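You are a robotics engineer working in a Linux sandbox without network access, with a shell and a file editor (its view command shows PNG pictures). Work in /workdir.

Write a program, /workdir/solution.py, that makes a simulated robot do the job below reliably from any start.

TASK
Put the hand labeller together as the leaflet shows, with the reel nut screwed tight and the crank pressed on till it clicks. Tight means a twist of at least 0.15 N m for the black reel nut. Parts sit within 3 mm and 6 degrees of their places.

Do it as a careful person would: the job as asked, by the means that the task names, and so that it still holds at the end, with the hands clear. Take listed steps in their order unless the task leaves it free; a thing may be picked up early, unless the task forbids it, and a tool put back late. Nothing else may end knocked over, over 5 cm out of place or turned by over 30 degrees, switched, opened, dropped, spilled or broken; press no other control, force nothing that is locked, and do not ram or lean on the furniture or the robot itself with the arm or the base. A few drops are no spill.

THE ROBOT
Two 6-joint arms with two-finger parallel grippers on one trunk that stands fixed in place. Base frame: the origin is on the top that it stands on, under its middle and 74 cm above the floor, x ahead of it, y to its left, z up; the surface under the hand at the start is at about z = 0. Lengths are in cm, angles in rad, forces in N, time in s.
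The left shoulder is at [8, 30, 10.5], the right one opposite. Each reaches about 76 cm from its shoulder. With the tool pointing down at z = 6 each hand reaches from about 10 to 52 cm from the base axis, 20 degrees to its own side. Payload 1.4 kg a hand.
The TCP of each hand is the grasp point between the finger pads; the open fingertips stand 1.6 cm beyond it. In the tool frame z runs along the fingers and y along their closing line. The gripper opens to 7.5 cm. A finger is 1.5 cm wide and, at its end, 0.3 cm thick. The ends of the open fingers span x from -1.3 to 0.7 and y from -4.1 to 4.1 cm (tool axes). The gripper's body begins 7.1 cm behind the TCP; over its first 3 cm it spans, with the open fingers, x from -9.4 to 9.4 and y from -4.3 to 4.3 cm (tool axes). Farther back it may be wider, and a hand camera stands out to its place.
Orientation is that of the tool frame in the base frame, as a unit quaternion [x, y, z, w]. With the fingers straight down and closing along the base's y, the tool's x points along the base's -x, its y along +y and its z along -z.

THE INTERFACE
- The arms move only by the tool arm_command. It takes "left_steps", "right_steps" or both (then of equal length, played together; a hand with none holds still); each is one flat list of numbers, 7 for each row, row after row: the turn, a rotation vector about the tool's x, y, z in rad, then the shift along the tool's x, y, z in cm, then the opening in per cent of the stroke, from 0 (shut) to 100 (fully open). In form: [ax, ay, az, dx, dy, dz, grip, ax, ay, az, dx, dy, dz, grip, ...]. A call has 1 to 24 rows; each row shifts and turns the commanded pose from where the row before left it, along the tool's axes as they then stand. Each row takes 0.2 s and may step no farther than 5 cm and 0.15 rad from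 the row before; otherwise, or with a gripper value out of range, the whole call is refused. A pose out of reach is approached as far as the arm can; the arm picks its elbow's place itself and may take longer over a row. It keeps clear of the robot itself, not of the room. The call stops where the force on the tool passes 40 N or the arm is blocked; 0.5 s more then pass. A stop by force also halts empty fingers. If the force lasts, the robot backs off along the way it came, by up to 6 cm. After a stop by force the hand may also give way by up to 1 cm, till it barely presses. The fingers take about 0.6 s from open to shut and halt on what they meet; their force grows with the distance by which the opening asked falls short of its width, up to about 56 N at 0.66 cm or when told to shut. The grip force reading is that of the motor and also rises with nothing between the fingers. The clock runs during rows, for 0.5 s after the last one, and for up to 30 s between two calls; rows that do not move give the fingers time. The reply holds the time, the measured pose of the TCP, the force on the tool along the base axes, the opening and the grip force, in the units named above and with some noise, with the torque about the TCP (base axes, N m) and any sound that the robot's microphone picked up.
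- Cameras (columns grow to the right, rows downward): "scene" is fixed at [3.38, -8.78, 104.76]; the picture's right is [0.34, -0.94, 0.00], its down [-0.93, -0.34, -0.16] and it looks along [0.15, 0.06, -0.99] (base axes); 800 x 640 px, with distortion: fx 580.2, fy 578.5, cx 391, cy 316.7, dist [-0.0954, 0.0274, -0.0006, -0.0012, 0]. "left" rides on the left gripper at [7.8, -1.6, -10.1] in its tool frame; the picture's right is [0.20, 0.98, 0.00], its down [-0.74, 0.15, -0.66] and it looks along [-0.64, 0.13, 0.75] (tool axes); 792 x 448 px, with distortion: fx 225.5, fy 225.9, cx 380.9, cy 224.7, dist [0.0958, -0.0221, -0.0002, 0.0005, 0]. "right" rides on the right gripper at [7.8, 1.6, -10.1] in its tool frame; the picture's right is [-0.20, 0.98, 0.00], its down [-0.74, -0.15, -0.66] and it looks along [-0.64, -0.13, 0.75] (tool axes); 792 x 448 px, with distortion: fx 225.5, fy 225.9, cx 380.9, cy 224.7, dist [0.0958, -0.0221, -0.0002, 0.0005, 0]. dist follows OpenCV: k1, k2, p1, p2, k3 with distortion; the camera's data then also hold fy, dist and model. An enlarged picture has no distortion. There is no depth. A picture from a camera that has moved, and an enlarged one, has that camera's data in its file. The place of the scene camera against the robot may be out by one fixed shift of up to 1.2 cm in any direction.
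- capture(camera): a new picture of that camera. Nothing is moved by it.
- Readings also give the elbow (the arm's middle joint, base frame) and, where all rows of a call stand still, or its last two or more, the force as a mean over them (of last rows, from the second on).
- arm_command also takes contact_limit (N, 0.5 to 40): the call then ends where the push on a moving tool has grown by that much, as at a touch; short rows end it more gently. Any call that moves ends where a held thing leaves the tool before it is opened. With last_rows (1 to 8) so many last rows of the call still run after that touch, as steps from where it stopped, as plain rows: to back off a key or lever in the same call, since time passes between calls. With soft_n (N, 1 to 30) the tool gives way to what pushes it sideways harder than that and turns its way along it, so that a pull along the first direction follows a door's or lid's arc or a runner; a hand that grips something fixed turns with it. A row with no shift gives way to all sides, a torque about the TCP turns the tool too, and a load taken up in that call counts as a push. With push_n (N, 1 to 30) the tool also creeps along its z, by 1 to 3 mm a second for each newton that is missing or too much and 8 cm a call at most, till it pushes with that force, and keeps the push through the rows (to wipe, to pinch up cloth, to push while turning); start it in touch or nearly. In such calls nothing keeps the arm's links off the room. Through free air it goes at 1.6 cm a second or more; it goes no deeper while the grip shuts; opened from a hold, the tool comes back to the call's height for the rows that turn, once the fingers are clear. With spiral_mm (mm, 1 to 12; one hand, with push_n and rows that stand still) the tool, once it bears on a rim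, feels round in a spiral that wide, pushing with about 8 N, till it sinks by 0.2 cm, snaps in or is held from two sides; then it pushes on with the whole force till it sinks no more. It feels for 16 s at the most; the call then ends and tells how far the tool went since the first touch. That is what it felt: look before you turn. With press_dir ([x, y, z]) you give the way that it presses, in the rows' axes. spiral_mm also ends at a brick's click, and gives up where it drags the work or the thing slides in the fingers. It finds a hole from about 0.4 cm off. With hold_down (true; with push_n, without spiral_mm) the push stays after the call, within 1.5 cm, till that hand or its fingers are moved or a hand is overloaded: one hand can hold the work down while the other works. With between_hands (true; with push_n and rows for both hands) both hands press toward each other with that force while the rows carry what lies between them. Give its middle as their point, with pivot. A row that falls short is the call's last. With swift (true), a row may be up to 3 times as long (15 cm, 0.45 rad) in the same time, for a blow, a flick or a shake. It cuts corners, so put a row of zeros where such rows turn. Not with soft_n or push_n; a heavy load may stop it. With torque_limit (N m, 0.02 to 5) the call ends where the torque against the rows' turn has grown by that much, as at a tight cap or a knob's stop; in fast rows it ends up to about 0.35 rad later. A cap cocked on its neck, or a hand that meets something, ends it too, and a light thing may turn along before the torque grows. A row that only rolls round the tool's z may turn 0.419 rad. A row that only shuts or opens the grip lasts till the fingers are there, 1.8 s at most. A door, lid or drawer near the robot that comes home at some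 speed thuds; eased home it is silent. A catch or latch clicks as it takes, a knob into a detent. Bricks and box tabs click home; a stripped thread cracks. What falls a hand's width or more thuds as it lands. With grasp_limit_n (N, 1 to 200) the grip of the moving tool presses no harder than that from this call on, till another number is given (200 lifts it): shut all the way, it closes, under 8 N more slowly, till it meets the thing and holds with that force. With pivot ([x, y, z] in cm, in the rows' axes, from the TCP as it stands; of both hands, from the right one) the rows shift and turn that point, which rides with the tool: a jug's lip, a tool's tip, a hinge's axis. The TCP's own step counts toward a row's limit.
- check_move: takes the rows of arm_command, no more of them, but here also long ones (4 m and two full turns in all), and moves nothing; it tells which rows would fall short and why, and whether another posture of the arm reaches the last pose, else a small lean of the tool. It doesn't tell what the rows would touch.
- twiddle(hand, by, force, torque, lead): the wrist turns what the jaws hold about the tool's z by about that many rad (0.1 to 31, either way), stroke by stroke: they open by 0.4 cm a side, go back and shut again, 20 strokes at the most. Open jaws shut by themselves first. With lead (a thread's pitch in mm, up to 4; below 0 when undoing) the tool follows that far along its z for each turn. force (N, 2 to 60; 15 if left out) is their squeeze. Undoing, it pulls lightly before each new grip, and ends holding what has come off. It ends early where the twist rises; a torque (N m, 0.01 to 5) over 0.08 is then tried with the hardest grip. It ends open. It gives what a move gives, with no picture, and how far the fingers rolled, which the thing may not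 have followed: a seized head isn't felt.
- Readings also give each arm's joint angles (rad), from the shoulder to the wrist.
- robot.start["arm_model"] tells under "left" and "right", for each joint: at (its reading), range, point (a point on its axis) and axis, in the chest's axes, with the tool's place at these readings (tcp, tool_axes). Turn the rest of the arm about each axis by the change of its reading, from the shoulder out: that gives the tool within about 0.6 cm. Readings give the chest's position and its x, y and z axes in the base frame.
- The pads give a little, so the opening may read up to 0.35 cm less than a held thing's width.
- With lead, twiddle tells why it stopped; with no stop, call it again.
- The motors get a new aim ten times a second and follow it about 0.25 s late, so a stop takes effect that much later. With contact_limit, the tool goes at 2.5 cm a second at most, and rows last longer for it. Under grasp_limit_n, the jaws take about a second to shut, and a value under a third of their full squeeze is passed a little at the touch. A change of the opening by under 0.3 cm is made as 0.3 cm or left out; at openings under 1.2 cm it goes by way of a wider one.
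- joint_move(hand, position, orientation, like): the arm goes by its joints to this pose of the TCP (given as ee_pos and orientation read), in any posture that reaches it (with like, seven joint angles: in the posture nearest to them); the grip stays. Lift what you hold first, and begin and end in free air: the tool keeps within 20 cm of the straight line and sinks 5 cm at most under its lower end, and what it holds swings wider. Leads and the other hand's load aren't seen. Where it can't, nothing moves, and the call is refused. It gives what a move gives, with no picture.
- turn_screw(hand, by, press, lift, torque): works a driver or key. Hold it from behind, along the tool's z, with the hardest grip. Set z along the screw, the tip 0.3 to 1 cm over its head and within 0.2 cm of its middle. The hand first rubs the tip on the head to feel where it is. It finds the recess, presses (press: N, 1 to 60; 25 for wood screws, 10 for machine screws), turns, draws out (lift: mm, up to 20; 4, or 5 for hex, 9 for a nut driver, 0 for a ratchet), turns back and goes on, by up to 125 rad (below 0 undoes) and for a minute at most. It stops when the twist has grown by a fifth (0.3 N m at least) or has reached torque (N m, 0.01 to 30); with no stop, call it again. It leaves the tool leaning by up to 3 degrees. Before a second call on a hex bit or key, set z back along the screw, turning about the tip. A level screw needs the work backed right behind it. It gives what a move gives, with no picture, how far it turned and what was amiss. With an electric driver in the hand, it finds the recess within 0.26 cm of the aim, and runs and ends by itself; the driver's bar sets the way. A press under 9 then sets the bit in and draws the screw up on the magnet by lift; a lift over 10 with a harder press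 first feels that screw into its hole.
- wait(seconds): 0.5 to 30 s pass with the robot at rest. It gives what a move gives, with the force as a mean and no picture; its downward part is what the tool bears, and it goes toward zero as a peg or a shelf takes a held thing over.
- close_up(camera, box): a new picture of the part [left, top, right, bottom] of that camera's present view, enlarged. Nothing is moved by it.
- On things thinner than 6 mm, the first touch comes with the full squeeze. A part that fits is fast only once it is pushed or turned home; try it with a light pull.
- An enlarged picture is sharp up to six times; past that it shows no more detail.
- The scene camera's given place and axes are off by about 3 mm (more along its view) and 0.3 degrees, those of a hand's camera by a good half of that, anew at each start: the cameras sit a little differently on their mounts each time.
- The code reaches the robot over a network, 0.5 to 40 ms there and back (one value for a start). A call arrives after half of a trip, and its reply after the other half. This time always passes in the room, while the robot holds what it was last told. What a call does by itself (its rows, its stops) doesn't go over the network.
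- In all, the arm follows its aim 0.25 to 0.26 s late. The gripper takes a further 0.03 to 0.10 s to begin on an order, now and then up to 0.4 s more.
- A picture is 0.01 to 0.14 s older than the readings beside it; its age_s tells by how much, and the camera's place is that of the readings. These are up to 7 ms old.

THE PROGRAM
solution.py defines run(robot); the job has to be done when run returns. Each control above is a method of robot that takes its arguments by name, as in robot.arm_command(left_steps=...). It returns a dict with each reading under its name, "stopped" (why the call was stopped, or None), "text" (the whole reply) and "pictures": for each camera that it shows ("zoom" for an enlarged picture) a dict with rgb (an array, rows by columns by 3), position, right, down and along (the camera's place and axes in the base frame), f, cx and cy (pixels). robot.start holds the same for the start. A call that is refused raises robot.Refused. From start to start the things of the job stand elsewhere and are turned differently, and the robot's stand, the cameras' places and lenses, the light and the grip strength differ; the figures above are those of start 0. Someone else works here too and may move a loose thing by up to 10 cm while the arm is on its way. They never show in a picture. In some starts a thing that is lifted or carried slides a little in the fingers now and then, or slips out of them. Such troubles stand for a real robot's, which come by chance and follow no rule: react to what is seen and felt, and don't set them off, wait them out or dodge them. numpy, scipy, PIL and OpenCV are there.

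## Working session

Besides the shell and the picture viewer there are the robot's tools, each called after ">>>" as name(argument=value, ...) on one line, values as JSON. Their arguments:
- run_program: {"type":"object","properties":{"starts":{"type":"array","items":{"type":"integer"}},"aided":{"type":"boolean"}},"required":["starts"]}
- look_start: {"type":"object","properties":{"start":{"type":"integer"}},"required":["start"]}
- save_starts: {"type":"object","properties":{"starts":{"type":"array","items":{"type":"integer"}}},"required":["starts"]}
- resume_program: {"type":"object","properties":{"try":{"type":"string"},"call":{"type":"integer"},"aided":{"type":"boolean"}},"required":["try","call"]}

Start 0 reads:
t: 0.0
left_ee_pos: [39.94, 29.73, 11.68]
left_orientation: [-0.002, 1.0, -0.003, 0.005]
left_force: [-1.2, -0.2, -0.3]
left_wrist_torque: [-0.01, -0.05, -0.02]
left_width: 7.51
left_grasp_force: 0.1
left_joint angles: [0.003, 0.428, 0.0, 1.333, 1.372, 1.566, 0.009]
left_elbow: [18.99, 29.91, 34.49]
right_ee_pos: [39.96, -29.74, 13.05]
right_orientation: [0.003, 1.0, 0.002, 0.004]
right_force: [-1.3, -0.6, -0.3]
right_wrist_torque: [0.02, 0.0, 0.03]
right_width: 7.51
right_grasp_force: 0.1
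right_joint angles: [0.003, 0.433, 0.0, 1.272, 1.428, 1.567, 0.009]
right_elbow: [19.09, -29.91, 34.52]
chest position: [0.0, -0.01, 10.52]
chest axes: [[1.0, 0.0, 0.0], [0.0, 1.0, 0.0], [0.0, 0.0, 1.0]]
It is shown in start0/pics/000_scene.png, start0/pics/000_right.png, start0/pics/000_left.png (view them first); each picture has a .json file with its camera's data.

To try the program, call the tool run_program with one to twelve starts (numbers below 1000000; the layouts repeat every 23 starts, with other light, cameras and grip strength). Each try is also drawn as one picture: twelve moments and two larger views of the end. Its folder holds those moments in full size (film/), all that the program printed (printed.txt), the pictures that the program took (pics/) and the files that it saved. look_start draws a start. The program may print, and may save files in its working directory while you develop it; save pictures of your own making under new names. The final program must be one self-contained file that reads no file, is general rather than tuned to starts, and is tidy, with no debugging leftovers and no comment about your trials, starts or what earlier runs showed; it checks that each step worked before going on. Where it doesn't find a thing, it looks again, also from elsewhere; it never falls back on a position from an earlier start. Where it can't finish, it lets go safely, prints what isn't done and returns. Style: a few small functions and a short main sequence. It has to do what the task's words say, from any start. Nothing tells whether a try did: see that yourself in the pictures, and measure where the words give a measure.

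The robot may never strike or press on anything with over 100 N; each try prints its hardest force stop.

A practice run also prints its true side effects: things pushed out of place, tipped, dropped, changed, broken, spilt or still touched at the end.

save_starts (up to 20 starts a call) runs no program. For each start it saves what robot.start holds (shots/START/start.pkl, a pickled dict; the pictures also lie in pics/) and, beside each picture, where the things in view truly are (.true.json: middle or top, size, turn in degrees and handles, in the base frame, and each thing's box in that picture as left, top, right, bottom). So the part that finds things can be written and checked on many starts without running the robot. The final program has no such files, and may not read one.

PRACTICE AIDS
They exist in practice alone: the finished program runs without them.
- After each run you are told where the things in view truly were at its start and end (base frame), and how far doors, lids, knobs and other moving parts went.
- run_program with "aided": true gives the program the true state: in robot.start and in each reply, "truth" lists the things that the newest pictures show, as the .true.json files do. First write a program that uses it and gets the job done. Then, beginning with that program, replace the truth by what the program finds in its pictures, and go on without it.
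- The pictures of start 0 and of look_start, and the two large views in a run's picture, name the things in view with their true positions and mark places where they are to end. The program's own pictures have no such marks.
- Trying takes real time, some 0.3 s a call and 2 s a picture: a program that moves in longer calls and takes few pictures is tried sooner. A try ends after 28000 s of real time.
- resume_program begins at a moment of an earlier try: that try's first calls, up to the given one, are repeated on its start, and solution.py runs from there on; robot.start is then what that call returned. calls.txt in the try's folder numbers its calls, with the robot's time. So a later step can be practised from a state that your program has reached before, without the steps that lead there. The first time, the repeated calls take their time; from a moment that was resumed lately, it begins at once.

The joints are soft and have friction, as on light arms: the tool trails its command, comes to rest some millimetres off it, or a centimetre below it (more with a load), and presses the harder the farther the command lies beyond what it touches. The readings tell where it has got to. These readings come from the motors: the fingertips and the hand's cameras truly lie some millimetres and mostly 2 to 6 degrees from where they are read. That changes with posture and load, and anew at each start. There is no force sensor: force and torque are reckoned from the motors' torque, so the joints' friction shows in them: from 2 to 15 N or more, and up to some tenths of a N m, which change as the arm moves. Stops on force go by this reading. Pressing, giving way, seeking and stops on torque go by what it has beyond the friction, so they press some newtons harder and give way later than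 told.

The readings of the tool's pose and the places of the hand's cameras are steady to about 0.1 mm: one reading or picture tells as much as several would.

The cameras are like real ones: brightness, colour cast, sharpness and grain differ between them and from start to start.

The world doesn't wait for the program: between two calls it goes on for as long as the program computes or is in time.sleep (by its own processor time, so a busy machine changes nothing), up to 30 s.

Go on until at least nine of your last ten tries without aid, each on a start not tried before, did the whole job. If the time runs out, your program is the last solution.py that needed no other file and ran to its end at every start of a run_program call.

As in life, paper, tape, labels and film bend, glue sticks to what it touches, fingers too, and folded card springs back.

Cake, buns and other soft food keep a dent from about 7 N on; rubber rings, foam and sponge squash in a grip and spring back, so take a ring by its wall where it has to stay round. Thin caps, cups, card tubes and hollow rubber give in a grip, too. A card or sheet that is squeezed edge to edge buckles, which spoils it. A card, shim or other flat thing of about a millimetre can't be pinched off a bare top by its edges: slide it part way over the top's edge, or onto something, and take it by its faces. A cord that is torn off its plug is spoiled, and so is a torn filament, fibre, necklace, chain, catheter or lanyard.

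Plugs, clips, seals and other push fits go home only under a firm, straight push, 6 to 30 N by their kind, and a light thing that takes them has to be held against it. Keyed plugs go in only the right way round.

```bash
cd /workdir; ls -laR . | head -50; cat start0/pics/*.json; nproc; free -g; python3 -c "import cv2, numpy, scipy; print(cv2.__version__, numpy.__version__, scipy.__version__)"; pip list 2>/dev/null
```

```text
.:
total 16
drwxr-xr-x  4 agent agent 4096 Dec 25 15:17 .
drwxr-xr-x 22 root  root  4096 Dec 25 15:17 ..
drwxr-xr-x  2 agent agent 4096 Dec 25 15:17 pics
drwxr-xr-x  3 agent agent 4096 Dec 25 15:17 start0

./pics:
total 8
drwxr-xr-x 2 agent agent 4096 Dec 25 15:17 .
drwxr-xr-x 4 agent agent 4096 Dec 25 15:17 ..

./start0:
total 12
drwxr-xr-x 3 agent agent 4096 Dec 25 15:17 .
drwxr-xr-x 4 agent agent 4096 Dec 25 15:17 ..
drwxr-xr-x 2 agent agent 4096 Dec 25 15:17 pics

./start0/pics:
total 1516
drwxr-xr-x 2 agent agent   4096 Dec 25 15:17 .
drwxr-xr-x 3 agent agent   4096 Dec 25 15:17 ..
-rw-r--r-- 1 agent agent    274 Jan  1  1970 000_left.json
-rw-r--r-- 1 agent agent 398572 Jan  1  1970 000_left.png
-rw-r--r-- 1 agent agent    275 Jan  1  1970 000_right.json
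-rw-r--r-- 1 agent agent 458031 Jan  1  1970 000_right.png
-rw-r--r-- 1 agent agent    274 Jan  1  1970 000_scene.json
-rw-r--r-- 1 agent agent 671047 Jan  1  1970 000_scene.png
{"position": [32.11, 28.11, 21.73], "right": [-0.207, 0.9784, -0.0063], "down": [0.7324, 0.1593, 0.6619], "along": [0.6486, 0.1324, -0.7495], "f": 225.5, "cx": 380.9, "cy": 224.7, "fy": 225.9, "dist": [0.0958, -0.0221, -0.0002, 0.0005, 0], "model": "radial", "age_s": 0.051}{"position": [32.15, -28.08, 23.17], "right": [0.2088, 0.978, 0.0063], "down": [0.7318, -0.1606, 0.6623], "along": [0.6487, -0.1337, -0.7492], "f": 225.5, "cx": 380.9, "cy": 224.7, "fy": 225.9, "dist": [0.0958, -0.0221, -0.0002, 0.0005, 0], "model": "radial", "age_s": 0.026}{"position": [3.38, -8.78, 104.76], "right": [0.3446, -0.9388, 0.0], "down": [-0.9267, -0.3401, -0.1597], "along": [0.1499, 0.055, -0.9872], "f": 580.2, "cx": 391.0, "cy": 316.7, "fy": 578.5, "dist": [-0.0954, 0.0274, -0.0006, -0.0012, 0], "model": "radial", "age_s": 0.047}2
               total        used        free      shared  buff/cache   available
Mem:               3           0           3           0           0           3
Swap:              0           0           0
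4.12.0 2.3.5 1.16.1
```

View /workdir/start0/pics/000_scene.png

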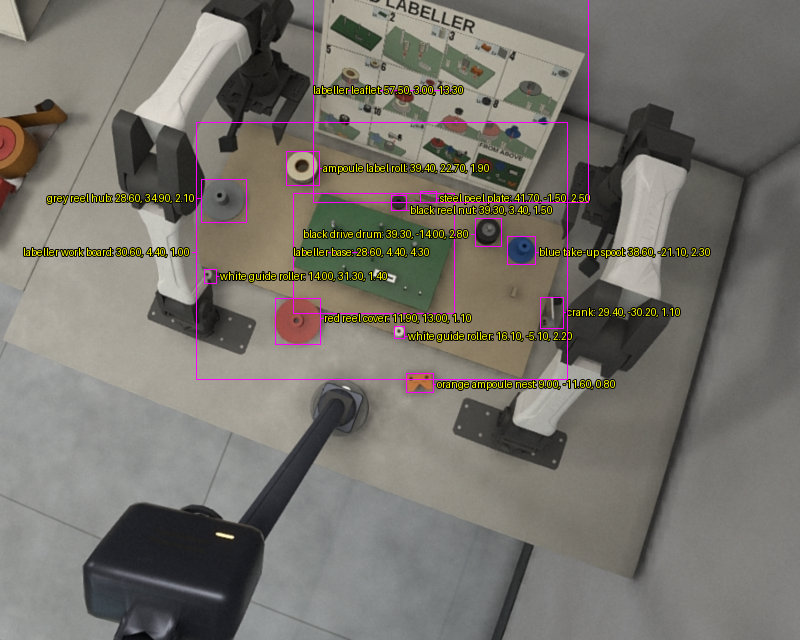

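View /workdir/start0/pics/000_right.png

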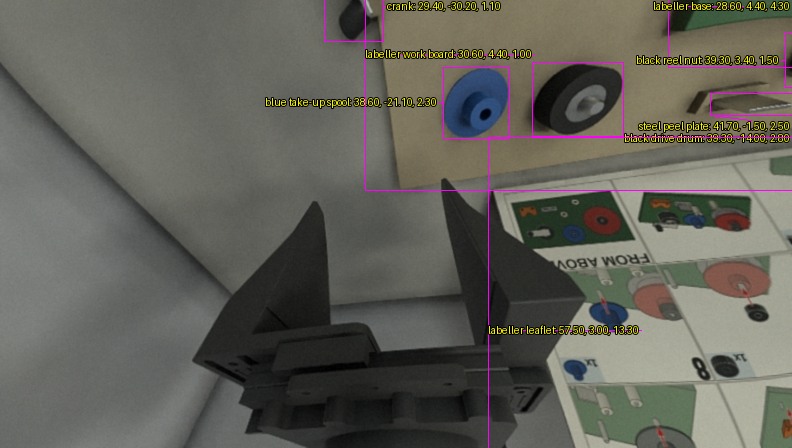

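View /workdir/start0/pics/000_left.png

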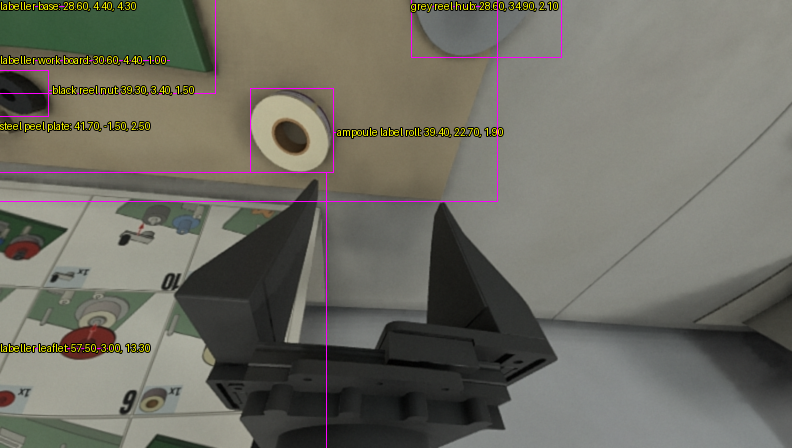

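>>> save_starts(starts=[0,1,2,3,4,5,6,7,8,9,10,11])

```text
shots/0: start.pkl, pics/000_scene.true.json, pics/000_right.true.json, pics/000_left.true.json
shots/1: start.pkl, pics/000_scene.true.json, pics/000_right.true.json, pics/000_left.true.json
shots/2: start.pkl, pics/000_scene.true.json, pics/000_right.true.json, pics/000_left.true.json
shots/3: start.pkl, pics/000_scene.true.json, pics/000_right.true.json, pics/000_left.true.json
shots/4: start.pkl, pics/000_scene.true.json, pics/000_right.true.json, pics/000_left.true.json
shots/5: start.pkl, pics/000_scene.true.json, pics/000_right.true.json, pics/000_left.true.json
shots/6: start.pkl, pics/000_scene.true.json, pics/000_right.true.json, pics/000_left.true.json
shots/7: start.pkl, pics/000_scene.true.json, pics/000_right.true.json, pics/000_left.true.json
shots/8: start.pkl, pics/000_scene.true.json, pics/000_right.true.json, pics/000_left.true.json
shots/9: start.pkl, pics/000_scene.true.json, pics/000_right.true.json, pics/000_left.true.json
shots/10: start.pkl, pics/000_scene.true.json, pics/000_right.true.json, pics/000_left.true.json
shots/11: start.pkl, pics/000_scene.true.json, pics/000_right.true.json, pics/000_left.true.json
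```

```bash
cd /workdir; cat > solution.py <<'EOF'
import numpy as np, pickle
from PIL import Image
def run(robot):
    print({k:(v if k not in ('pictures',) else list(v)) for k,v in robot.start.items()})
    boxes=[(310,0,450,110),(440,20,590,140),(305,80,445,190),(410,100,560,210),(290,180,460,320),(190,140,330,250),(450,200,580,340),(260,280,440,400),(360,170,460,230)]
    for i,b in enumerate(boxes):
        r=robot.close_up(camera="scene",box=list(b))
        print(r['text'])
        p=r['pictures']['zoom']
        print({k:v for k,v in p.items() if k!='rgb'}, p['rgb'].shape)
EOF
```

```text
(no output)
```

>>> run_program(starts=[0], aided=true)

```text
start 0: the program ran to its end; ended at 0 s after 9 calls; force stops 0; side effects: none; picture: runs/002_start0/film.png
truly, at the start (base frame, cm): labeller base middle [28.6, 4.4, 4.3], turned -89.0 degrees; grey reel hub middle [28.6, 34.9, 2.1], turned 35.0 degrees; ampoule label roll middle [39.4, 22.7, 1.9], turned -20.0 degrees; red reel cover middle [11.9, 13.0, 1.1], turned 162.0 degrees; white guide roller middle [14.0, 31.3, 1.4], turned 13.0 degrees; white guide roller middle [16.1, -5.1, 2.2], turned 174.0 degrees; steel peel plate middle [41.7, -1.5, 2.5], turned -89.0 degrees; blue take-up spool middle [38.6, -21.1, 2.3], turned -54.0 degrees; black drive drum middle [39.3, -14.0, 2.8], turned -89.0 degrees; orange ampoule nest middle [9.0, -11.6, 0.8], turned 116.0 degrees; black reel nut middle [39.3, 3.4, 1.5], turned -45.0 degrees; crank middle [29.4, -30.2, 1.1], turned 23.0 degrees; labeller work board middle [30.6, 4.4, 1.0], turned -89.0 degrees; labeller leaflet middle [57.5, 3.0, 13.3], turned -90.0 degrees
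truly, at the end (base frame, cm): labeller base middle [28.6, 4.4, 4.3], turned -89.0 degrees; grey reel hub middle [28.6, 34.9, 2.1], turned 35.0 degrees; ampoule label roll middle [39.4, 22.7, 1.9], turned -20.0 degrees; red reel cover middle [11.9, 13.0, 1.1], turned 162.0 degrees; white guide roller middle [14.0, 31.3, 1.4], turned 13.0 degrees; white guide roller middle [16.1, -5.1, 2.2], turned 174.0 degrees; steel peel plate middle [41.7, -1.5, 2.5], turned -89.0 degrees; blue take-up spool middle [38.6, -21.1, 2.3], turned -54.0 degrees; black drive drum middle [39.3, -14.0, 2.8], turned -89.0 degrees; orange ampoule nest middle [9.0, -11.6, 0.8], turned 116.0 degrees; black reel nut middle [39.3, 3.4, 1.5], turned -45.0 degrees; crank middle [29.4, -30.2, 1.1], turned 23.0 degrees; labeller work board middle [30.6, 4.4, 1.0], turned -89.0 degrees; labeller leaflet middle [57.5, 3.0, 13.3], turned -90.0 degrees
0.3401, -0.1597]), 'along': array([ 0.1499,  0.055 , -0.9872]), 'f': 3173.5, 'cx': 460.6, 'cy': 1786.8, 'age_s': 0.03} (640, 800, 3)
4.95 times; it has an f, cx and cy of its own
{'position': array([  3.38,  -8.78, 104.76]), 'right': array([ 0.3446, -0.9388,  0.    ]), 'down': array([-0.9267, -0.3401, -0.1597]), 'along': array([ 0.1499,  0.055 , -0.9872]), 'f': 2873.5, 'cx': -233.9, 'cy': 1525.8, 'age_s': 0.027} (640, 800, 3)
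5.62 times; it has an f, cx and cy of its own
{'position': array([  3.38,  -8.78, 104.76]), 'right': array([ 0.3446, -0.9388,  0.    ]), 'down': array([-0.9267, -0.3401, -0.1597]), 'along': array([ 0.1499,  0.055 , -0.9872]), 'f': 3259.3, 'cx': 490.6, 'cy': 1356.3, 'age_s': 0.033} (640, 800, 3)
5.20 times; it has an f, cx and cy of its own
{'position': array([  3.38,  -8.78, 104.76]), 'right': array([ 0.3446, -0.9388,  0.    ]), 'down': array([-0.9267, -0.3401, -0.1597]), 'along': array([ 0.1499,  0.055 , -0.9872]), 'f': 3019.1, 'cx': -99.6, 'cy': 1176.8, 'age_s': 0.02} (640, 800, 3)
4.52 times; it has an f, cx and cy of its own
{'position': array([  3.38,  -8.78, 104.76]), 'right': array([ 0.3446, -0.9388,  0.    ]), 'down': array([-0.9267, -0.3401, -0.1597]), 'along': array([ 0.1499,  0.055 , -0.9872]), 'f': 2625.4, 'cx': 472.8, 'cy': 624.7, 'age_s': 0.017} (640, 800, 3)
5.57 times; it has an f, cx and cy of its own
{'position': array([  3.38,  -8.78, 104.76]), 'right': array([ 0.3446, -0.9388,  0.    ]), 'down': array([-0.9267, -0.3401, -0.1597]), 'along': array([ 0.1499,  0.055 , -0.9872]), 'f': 3233.2, 'cx': 1140.2, 'cy': 1009.4, 'age_s': 0.047} (640, 800, 3)
4.50 times; it has an f, cx and cy of its own
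{'position': array([  3.38,  -8.78, 104.76]), 'right': array([ 0.3446, -0.9388,  0.    ]), 'down': array([-0.9267, -0.3401, -0.1597]), 'along': array([ 0.1499,  0.055 , -0.9872]), 'f': 2609.0, 'cx': -164.5, 'cy': 533.7, 'age_s': 0.043} (640, 800, 3)
4.42 times; it has an f, cx and cy of its own
{'position': array([  3.38,  -8.78, 104.76]), 'right': array([ 0.3446, -0.9388,  0.    ]), 'down': array([-0.9267, -0.3401, -0.1597]), 'along': array([ 0.1499,  0.055 , -0.9872]), 'f': 2565.7, 'cx': 582.7, 'cy': 215.8, 'age_s': 0.016} (640, 800, 3)
7.94 times; it has an f, cx and cy of its own
{'position': array([  3.38,  -8.78, 104.76]), 'right': array([ 0.3446, -0.9388,  0.    ]), 'down': array([-0.9267, -0.3401, -0.1597]), 'along': array([ 0.1499,  0.055 , -0.9872]), 'f': 4608.2, 'cx': 247.3, 'cy': 1254.1, 'age_s': 0.046} (640, 800, 3)
```

```bash
cd /workdir; ls -R runs | head -70; head -c 9000 runs/002_start0/printed.txt; echo; cat shots/0/pics/000_scene.true.json
```

```text
runs:
002_start0

runs/002_start0:
calls.txt
film
film.png
pics
printed.txt
solution.py

runs/002_start0/film:
00_0s.png
01_0s.png
02_0s.png
03_0s.png
04_0s.png
05_0s.png
06_0s.png
07_0s.png
08_0s.png
09_0s.png
10_0s.png
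11_0s.png

runs/002_start0/pics:
000_left.json
000_left.png
000_right.json
000_right.png
000_scene.json
000_scene.png
001_zoom.json
001_zoom.png
002_zoom.json
002_zoom.png
003_zoom.json
003_zoom.png
004_zoom.json
004_zoom.png
005_zoom.json
005_zoom.png
006_zoom.json
006_zoom.png
007_zoom.json
007_zoom.png
008_zoom.json
008_zoom.png
009_zoom.json
009_zoom.png
{'stopped': None, 'text': 't: 0.0\nleft_ee_pos: [39.94, 29.73, 11.68]\nleft_orientation: [-0.002, 1.0, -0.003, 0.005]\nleft_force: [-1.2, -0.2, -0.3]\nleft_wrist_torque: [-0.01, -0.05, -0.02]\nleft_width: 7.51\nleft_grasp_force: 0.1\nleft_joint angles: [0.003, 0.428, 0.0, 1.333, 1.372, 1.566, 0.009]\nleft_elbow: [18.99, 29.91, 34.49]\nright_ee_pos: [39.96, -29.74, 13.05]\nright_orientation: [0.003, 1.0, 0.002, 0.004]\nright_force: [-1.3, -0.6, -0.3]\nright_wrist_torque: [0.02, 0.0, 0.03]\nright_width: 7.51\nright_grasp_force: 0.1\nright_joint angles: [0.003, 0.433, 0.0, 1.272, 1.428, 1.567, 0.009]\nright_elbow: [19.09, -29.91, 34.52]\nchest position: [0.0, -0.01, 10.52]\nchest axes: [[1.0, 0.0, 0.0], [0.0, 1.0, 0.0], [0.0, 0.0, 1.0]]', 't': 0.0, 'left_ee_pos': [39.94, 29.73, 11.68], 'left_orientation': [-0.002, 1.0, -0.003, 0.005], 'left_force': [-1.2, -0.2, -0.3], 'left_wrist_torque': [-0.01, -0.05, -0.02], 'left_width': 7.51, 'left_grasp_force': 0.1, 'left_joint angles': [0.003, 0.428, 0.0, 1.333, 1.372, 1.566, 0.009], 'left_elbow': [18.99, 29.91, 34.49], 'right_ee_pos': [39.96, -29.74, 13.05], 'right_orientation': [0.003, 1.0, 0.002, 0.004], 'right_force': [-1.3, -0.6, -0.3], 'right_wrist_torque': [0.02, 0.0, 0.03], 'right_width': 7.51, 'right_grasp_force': 0.1, 'right_joint angles': [0.003, 0.433, 0.0, 1.272, 1.428, 1.567, 0.009], 'right_elbow': [19.09, -29.91, 34.52], 'chest position': [0.0, -0.01, 10.52], 'chest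 axes': [[1.0, 0.0, 0.0], [0.0, 1.0, 0.0], [0.0, 0.0, 1.0]], 'truth': [{'name': 'labeller base', 'centre': [28.6, 4.4, 4.3], 'size': [26.0, 15.0, 6.9], 'yaw': -89.0, 'tilt': 0, 'foot_top_z': [0.8, 7.7]}, {'name': 'grey reel hub', 'centre': [28.6, 34.9, 2.1], 'size': [8.4, 8.4, 2.6], 'yaw': 35.0, 'tilt': 0, 'foot_top_z': [0.8, 3.4]}, {'name': 'ampoule label roll', 'centre': [39.4, 22.7, 1.9], 'size': [5.8, 5.8, 2.2], 'yaw': -20.0, 'tilt': 0, 'foot_top_z': [0.8, 3.0]}, {'name': 'red reel cover', 'centre': [11.9, 13.0, 1.1], 'size': [8.4, 8.4, 1.4], 'yaw': 162.0, 'tilt': 6, 'foot_top_z': [-0.1, 2.4]}, {'name': 'white guide roller', 'centre': [14.0, 31.3, 1.4], 'size': [1.8, 1.7, 2.8], 'yaw': 13.0, 'tilt': 0, 'foot_top_z': [0.0, 2.8]}, {'name': 'white guide roller', 'centre': [16.1, -5.1, 2.2], 'size': [1.8, 1.7, 2.8], 'yaw': 174.0, 'tilt': 0, 'foot_top_z': [0.8, 3.6]}, {'name': 'steel peel plate', 'centre': [41.7, -1.5, 2.5], 'size': [3.0, 0.3, 3.4], 'yaw': -89.0, 'tilt': 0, 'foot_top_z': [0.8, 4.2]}, {'name': 'blue take-up spool', 'centre': [38.6, -21.1, 2.3], 'size': [5.2, 5.2, 2.9], 'yaw': -54.0, 'tilt': 0, 'foot_top_z': [0.8, 3.7]}, {'name': 'black drive drum', 'centre': [39.3, -14.0, 2.8], 'size': [4.4, 4.4, 4.0], 'yaw': -89.0, 'tilt': 0, 'foot_top_z': [0.8, 4.8]}, {'name': 'orange ampoule nest', 'centre': [9.0, -11.6, 0.8], 'size': [4.4, 2.9, 1.6], 'yaw': 116.0, 'tilt': 0, 'foot_top_z': [0.0, 1.6]}, {'name': 'black reel nut', 'centre': [39.3, 3.4, 1.5], 'size': [2.6, 2.6, 1.3], 'yaw': -45.0, 'tilt': 0, 'foot_top_z': [0.8, 2.1]}, {'name': 'crank', 'centre': [29.4, -30.2, 1.1], 'size': [5.7, 2.2, 4.0], 'yaw': 23.0, 'tilt': 114, 'foot_top_z': [-1.1, 3.4]}, {'name': 'labeller work board', 'centre': [30.6, 4.4, 1.0], 'size': [66.0, 30.0, 2.0], 'yaw': -89.0, 'tilt': 0, 'foot_top_z':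 [0.0, 2.0]}, {'name': 'labeller leaflet', 'centre': [57.5, 3.0, 13.3], 'size': [42.0, 19.3, 26.5], 'yaw': -90.0, 'tilt': 0, 'foot_top_z': [0.0, 26.5]}], 'pictures': ['scene', 'right', 'left'], 'arm_model': {'left': {'at': [0.00401, 0.4283, 0.0, 1.33413, 1.37131, 1.56591, 0.00908], 'range': [[-2.58309, 3.01942], [-1.53589, 2.05949], [0.0, 0.0], [0.03491, 3.05433], [-1.53589, 1.53589], [0.03491, 3.10669], [-2.05949, 2.05949]], 'point': [[6.0, 30.0, -4.09], [8.0, 29.99, 0.0], [8.0, 29.99, 0.0], [18.96, 29.95, 24.02], [44.16, 29.84, 25.24], [48.17, 29.83, 17.88], [44.24, 29.83, 14.31]], 'axis': [[0.0, 0.0, -1.0], [0.004, 1.0, 0.0], [0.0, 0.0, 0.0], [0.004, 1.0, 0.0], [0.004, 1.0, 0.0], [1.0, -0.004, 0.0079], [-0.0079, 0.005, 1.0]], 'slides': [False, False, False, False, False, False, False], 'tcp': [39.95, 29.74, 1.18], 'tool_axes': [[-1.0, -0.005, -0.0079], [-0.005, 1.0, -0.005], [0.0079, -0.005, -1.0]]}, 'right': {'at': [0.00401, 0.43337, 0.0, 1.27182, 1.4282, 1.56661, 0.00942], 'range': [[-2.58309, 3.01942], [-1.53589, 2.05949], [0.0, 0.0], [0.03491, 3.05433], [-1.53589, 1.53589], [0.03491, 3.10669], [-2.05949, 2.05949]], 'point': [[6.0, -30.0, -4.09], [8.0, -29.99, 0.0], [8.0, -29.99, 0.0], [19.09, -29.95, 23.96], [44.17, -29.85, 26.63], [48.18, -29.83, 19.26], [44.26, -29.83, 15.7]], 'axis': [[0.0, 0.0, 1.0], [-0.004, 1.0, 0.0], [0.0, 0.0, 0.0], [-0.004, 1.0, 0.0], [-0.004, 1.0, 0.0], [-1.0, -0.004, -0.0082], [0.0081, 0.0041, -1.0]], 'slides': [False, False, False, False, False, False, False], 'tcp': [39.96, -29.75, 2.56], 'tool_axes': [[-1.0, 0.0055, -0.0081], [0.0054, 1.0, 0.0042], [0.0081, 0.0041, -1.0]]}}}
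5.47 times; it has an f, cx and cy of its own
{'position': array([  3.38,  -8.78, 104.76]), 'right': array([ 0.3446, -0.9388,  0.    ]), 'down': array([-0.9267, -0.3401, -0.1597]), 'along': array([ 0.1499,  0.055 , -0.9872]), 'f': 3173.5, 'cx': 460.6, 'cy': 1786.8, 'age_s': 0.03} (640, 800, 3)
4.95 times; it has an f, cx and cy of its own
{'position': array([  3.38,  -8.78, 104.76]), 'right': array([ 0.3446, -0.9388,  0.    ]), 'down': array([-0.9267, -0.3401, -0.1597]), 'along': array([ 0.1499,  0.055 , -0.9872]), 'f': 2873.5, 'cx': -233.9, 'cy': 1525.8, 'age_s': 0.027} (640, 800, 3)
5.62 times; it has an f, cx and cy of its own
{'position': array([  3.38,  -8.78, 104.76]), 'right': array([ 0.3446, -0.9388,  0.    ]), 'down': array([-0.9267, -0.3401, -0.1597]), 'along': array([ 0.1499,  0.055 , -0.9872]), 'f': 3259.3, 'cx': 490.6, 'cy': 1356.3, 'age_s': 0.033} (640, 800, 3)
5.20 times; it has an f, cx and cy of its own
{'position': array([  3.38,  -8.78, 104.76]), 'right': array([ 0.3446, -0.9388,  0.    ]), 'down': array([-0.9267, -0.3401, -0.1597]), 'along': array([ 0.1499,  0.055 , -0.9872]), 'f': 3019.1, 'cx': -99.6, 'cy': 1176.8, 'age_s': 0.02} (640, 800, 3)
4.52 times; it has an f, cx and cy of its own
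{'position': array([  3.38,  -8.78, 104.76]), 'right': array([ 0.3446, -0.9388,  0.    ]), 'down': array([-0.9267, -0.3401, -0.1597]), 'along': array([ 0.1499,  0.055 , -0.9872]), 'f': 2625.4, 'cx': 472.8, 'cy': 624.7, 'age_s': 0.017} (640, 800, 3)
5.57 times; it has an f, cx and cy of its own
{'position': array([  3.38,  -8.78, 104.76]), 'right': array([ 0.3446, -0.9388,  0.    ]), 'down': array([-0.9267, -0.3401, -0.1597]), 'along': array([ 0.1499,  0.055 , -0.9872]), 'f': 3233.2, 'cx': 1140.2, 'cy': 1009.4, 'age_s': 0.047} (640, 800, 3)
4.50 times; it has an f, cx and cy of its own
{'position': array([  3.38,  -8.78, 104.76]), 'right': array([ 0.3446, -0.9388,  0.    ]), 'down': array([-0.9267, -0.3401, -0.1597]), 'along': array([ 0.1499,  0.055 , -0.9872]), 'f': 2609.0, 'cx': -164.5, 'cy': 533.7, 'age_s': 0.043} (640, 800, 3)
4.42 times; it has an f, cx and cy of its own
{'position': array([  3.38,  -8.78, 104.76]), 'right': array([ 0.3446, -0.9388,  0.    ]), 'down': array([-0.9267, -0.3401, -0.1597]), 'along': array([ 0.1499,  0.055 , -0.9872]), 'f': 2565.7, 'cx': 582.7, 'cy': 215.8, 'age_s': 0.016} (640, 800, 3)
7.94 times; it has an f, cx and cy of its own
{'position': array([  3.38,  -8.78, 104.76]), 'right': array([ 0.3446, -0.9388,  0.    ]), 'down': array([-0.9267, -0.3401, -0.1597]), 'along': array([ 0.1499,  0.055 , -0.9872]), 'f': 4608.2, 'cx': 247.3, 'cy': 1254.1, 'age_s': 0.046} (640, 800, 3)

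{"time_s": 0.0, "things": [{"name": "labeller base", "centre": [28.6, 4.4, 4.3], "size": [26.0, 15.0, 6.9], "yaw": -89.0, "tilt": 0, "foot_top_z": [0.8, 7.7], "box": [293, 193, 454, 313]}, {"name": "grey reel hub", "centre": [28.6, 34.9, 2.1], "size": [8.4, 8.4, 2.6], "yaw": 35.0, "tilt": 0, "foot_top_z": [0.8, 3.4], "box": [201, 179, 246, 222]}, {"name": "ampoule label roll", "centre": [39.4, 22.7, 1.9], "size": [5.8, 5.8, 2.2], "yaw": -20.0, "tilt": 0, "foot_top_z": [0.8, 3.0], "box": [286, 151, 319, 185]}, {"name": "red reel cover", "centre": [11.9, 13.0, 1.1], "size": [8.4, 8.4, 1.4], "yaw": 162.0, "tilt": 6, "foot_top_z": [-0.1, 2.4], "box": [275, 298, 320, 344]}, {"name": "white guide roller", "centre": [14.0, 31.3, 1.4], "size": [1.8, 1.7, 2.8], "yaw": 13.0, "tilt": 0, "foot_top_z": [0.0, 2.8], "box": [204, 269, 216, 283]}, {"name": "white guide roller", "centre": [16.1, -5.1, 2.2], "size": [1.8, 1.7, 2.8], "yaw": 174.0, "tilt": 0, "foot_top_z": [0.8, 3.6], "box": [394, 326, 404, 338]}, {"name": "steel peel plate", "centre": [41.7, -1.5, 2.5], "size": [3.0, 0.3, 3.4], "yaw": -89.0, "tilt": 0, "foot_top_z": [0.8, 4.2], "box": [420, 191, 436, 202]}, {"name": "blue take-up spool", "centre": [38.6, -21.1, 2.3], "size": [5.2, 5.2, 2.9], "yaw": -54.0, "tilt": 0, "foot_top_z": [0.8, 3.7], "box": [507, 236, 535, 264]}, {"name": "black drive drum", "centre": [39.3, -14.0, 2.8], "size": [4.4, 4.4, 4.0], "yaw": -89.0, "tilt": 0, "foot_top_z": [0.8, 4.8], "box": [475, 218, 501, 246]}, {"name": "orange ampoule nest", "centre": [9.0, -11.6, 0.8], "size": [4.4, 2.9, 1.6], "yaw": 116.0, "tilt": 0, "foot_top_z": [0.0, 1.6], "box": [406, 373, 433, 392]}, {"name": "black reel nut", "centre": [39.3, 3.4, 1.5], "size": [2.6, 2.6, 1.3], "yaw": -45.0, "tilt": 0, "foot_top_z": [0.8, 2.1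], "box": [391, 195, 406, 210]}, {"name": "crank", "centre": [29.4, -30.2, 1.1], "size": [5.7, 2.2, 4.0], "yaw": 23.0, "tilt": 114, "foot_top_z": [-1.1, 3.4], "box": [540, 297, 563, 328]}, {"name": "labeller work board", "centre": [30.6, 4.4, 1.0], "size": [66.0, 30.0, 2.0], "yaw": -89.0, "tilt": 0, "foot_top_z": [0.0, 2.0], "box": [196, 122, 567, 379]}, {"name": "labeller leaflet", "centre": [57.5, 3.0, 13.3], "size": [42.0, 19.3, 26.5], "yaw": -90.0, "tilt": 0, "foot_top_z": [0.0, 26.5], "box": [313, -25, 588, 202]}]}
```

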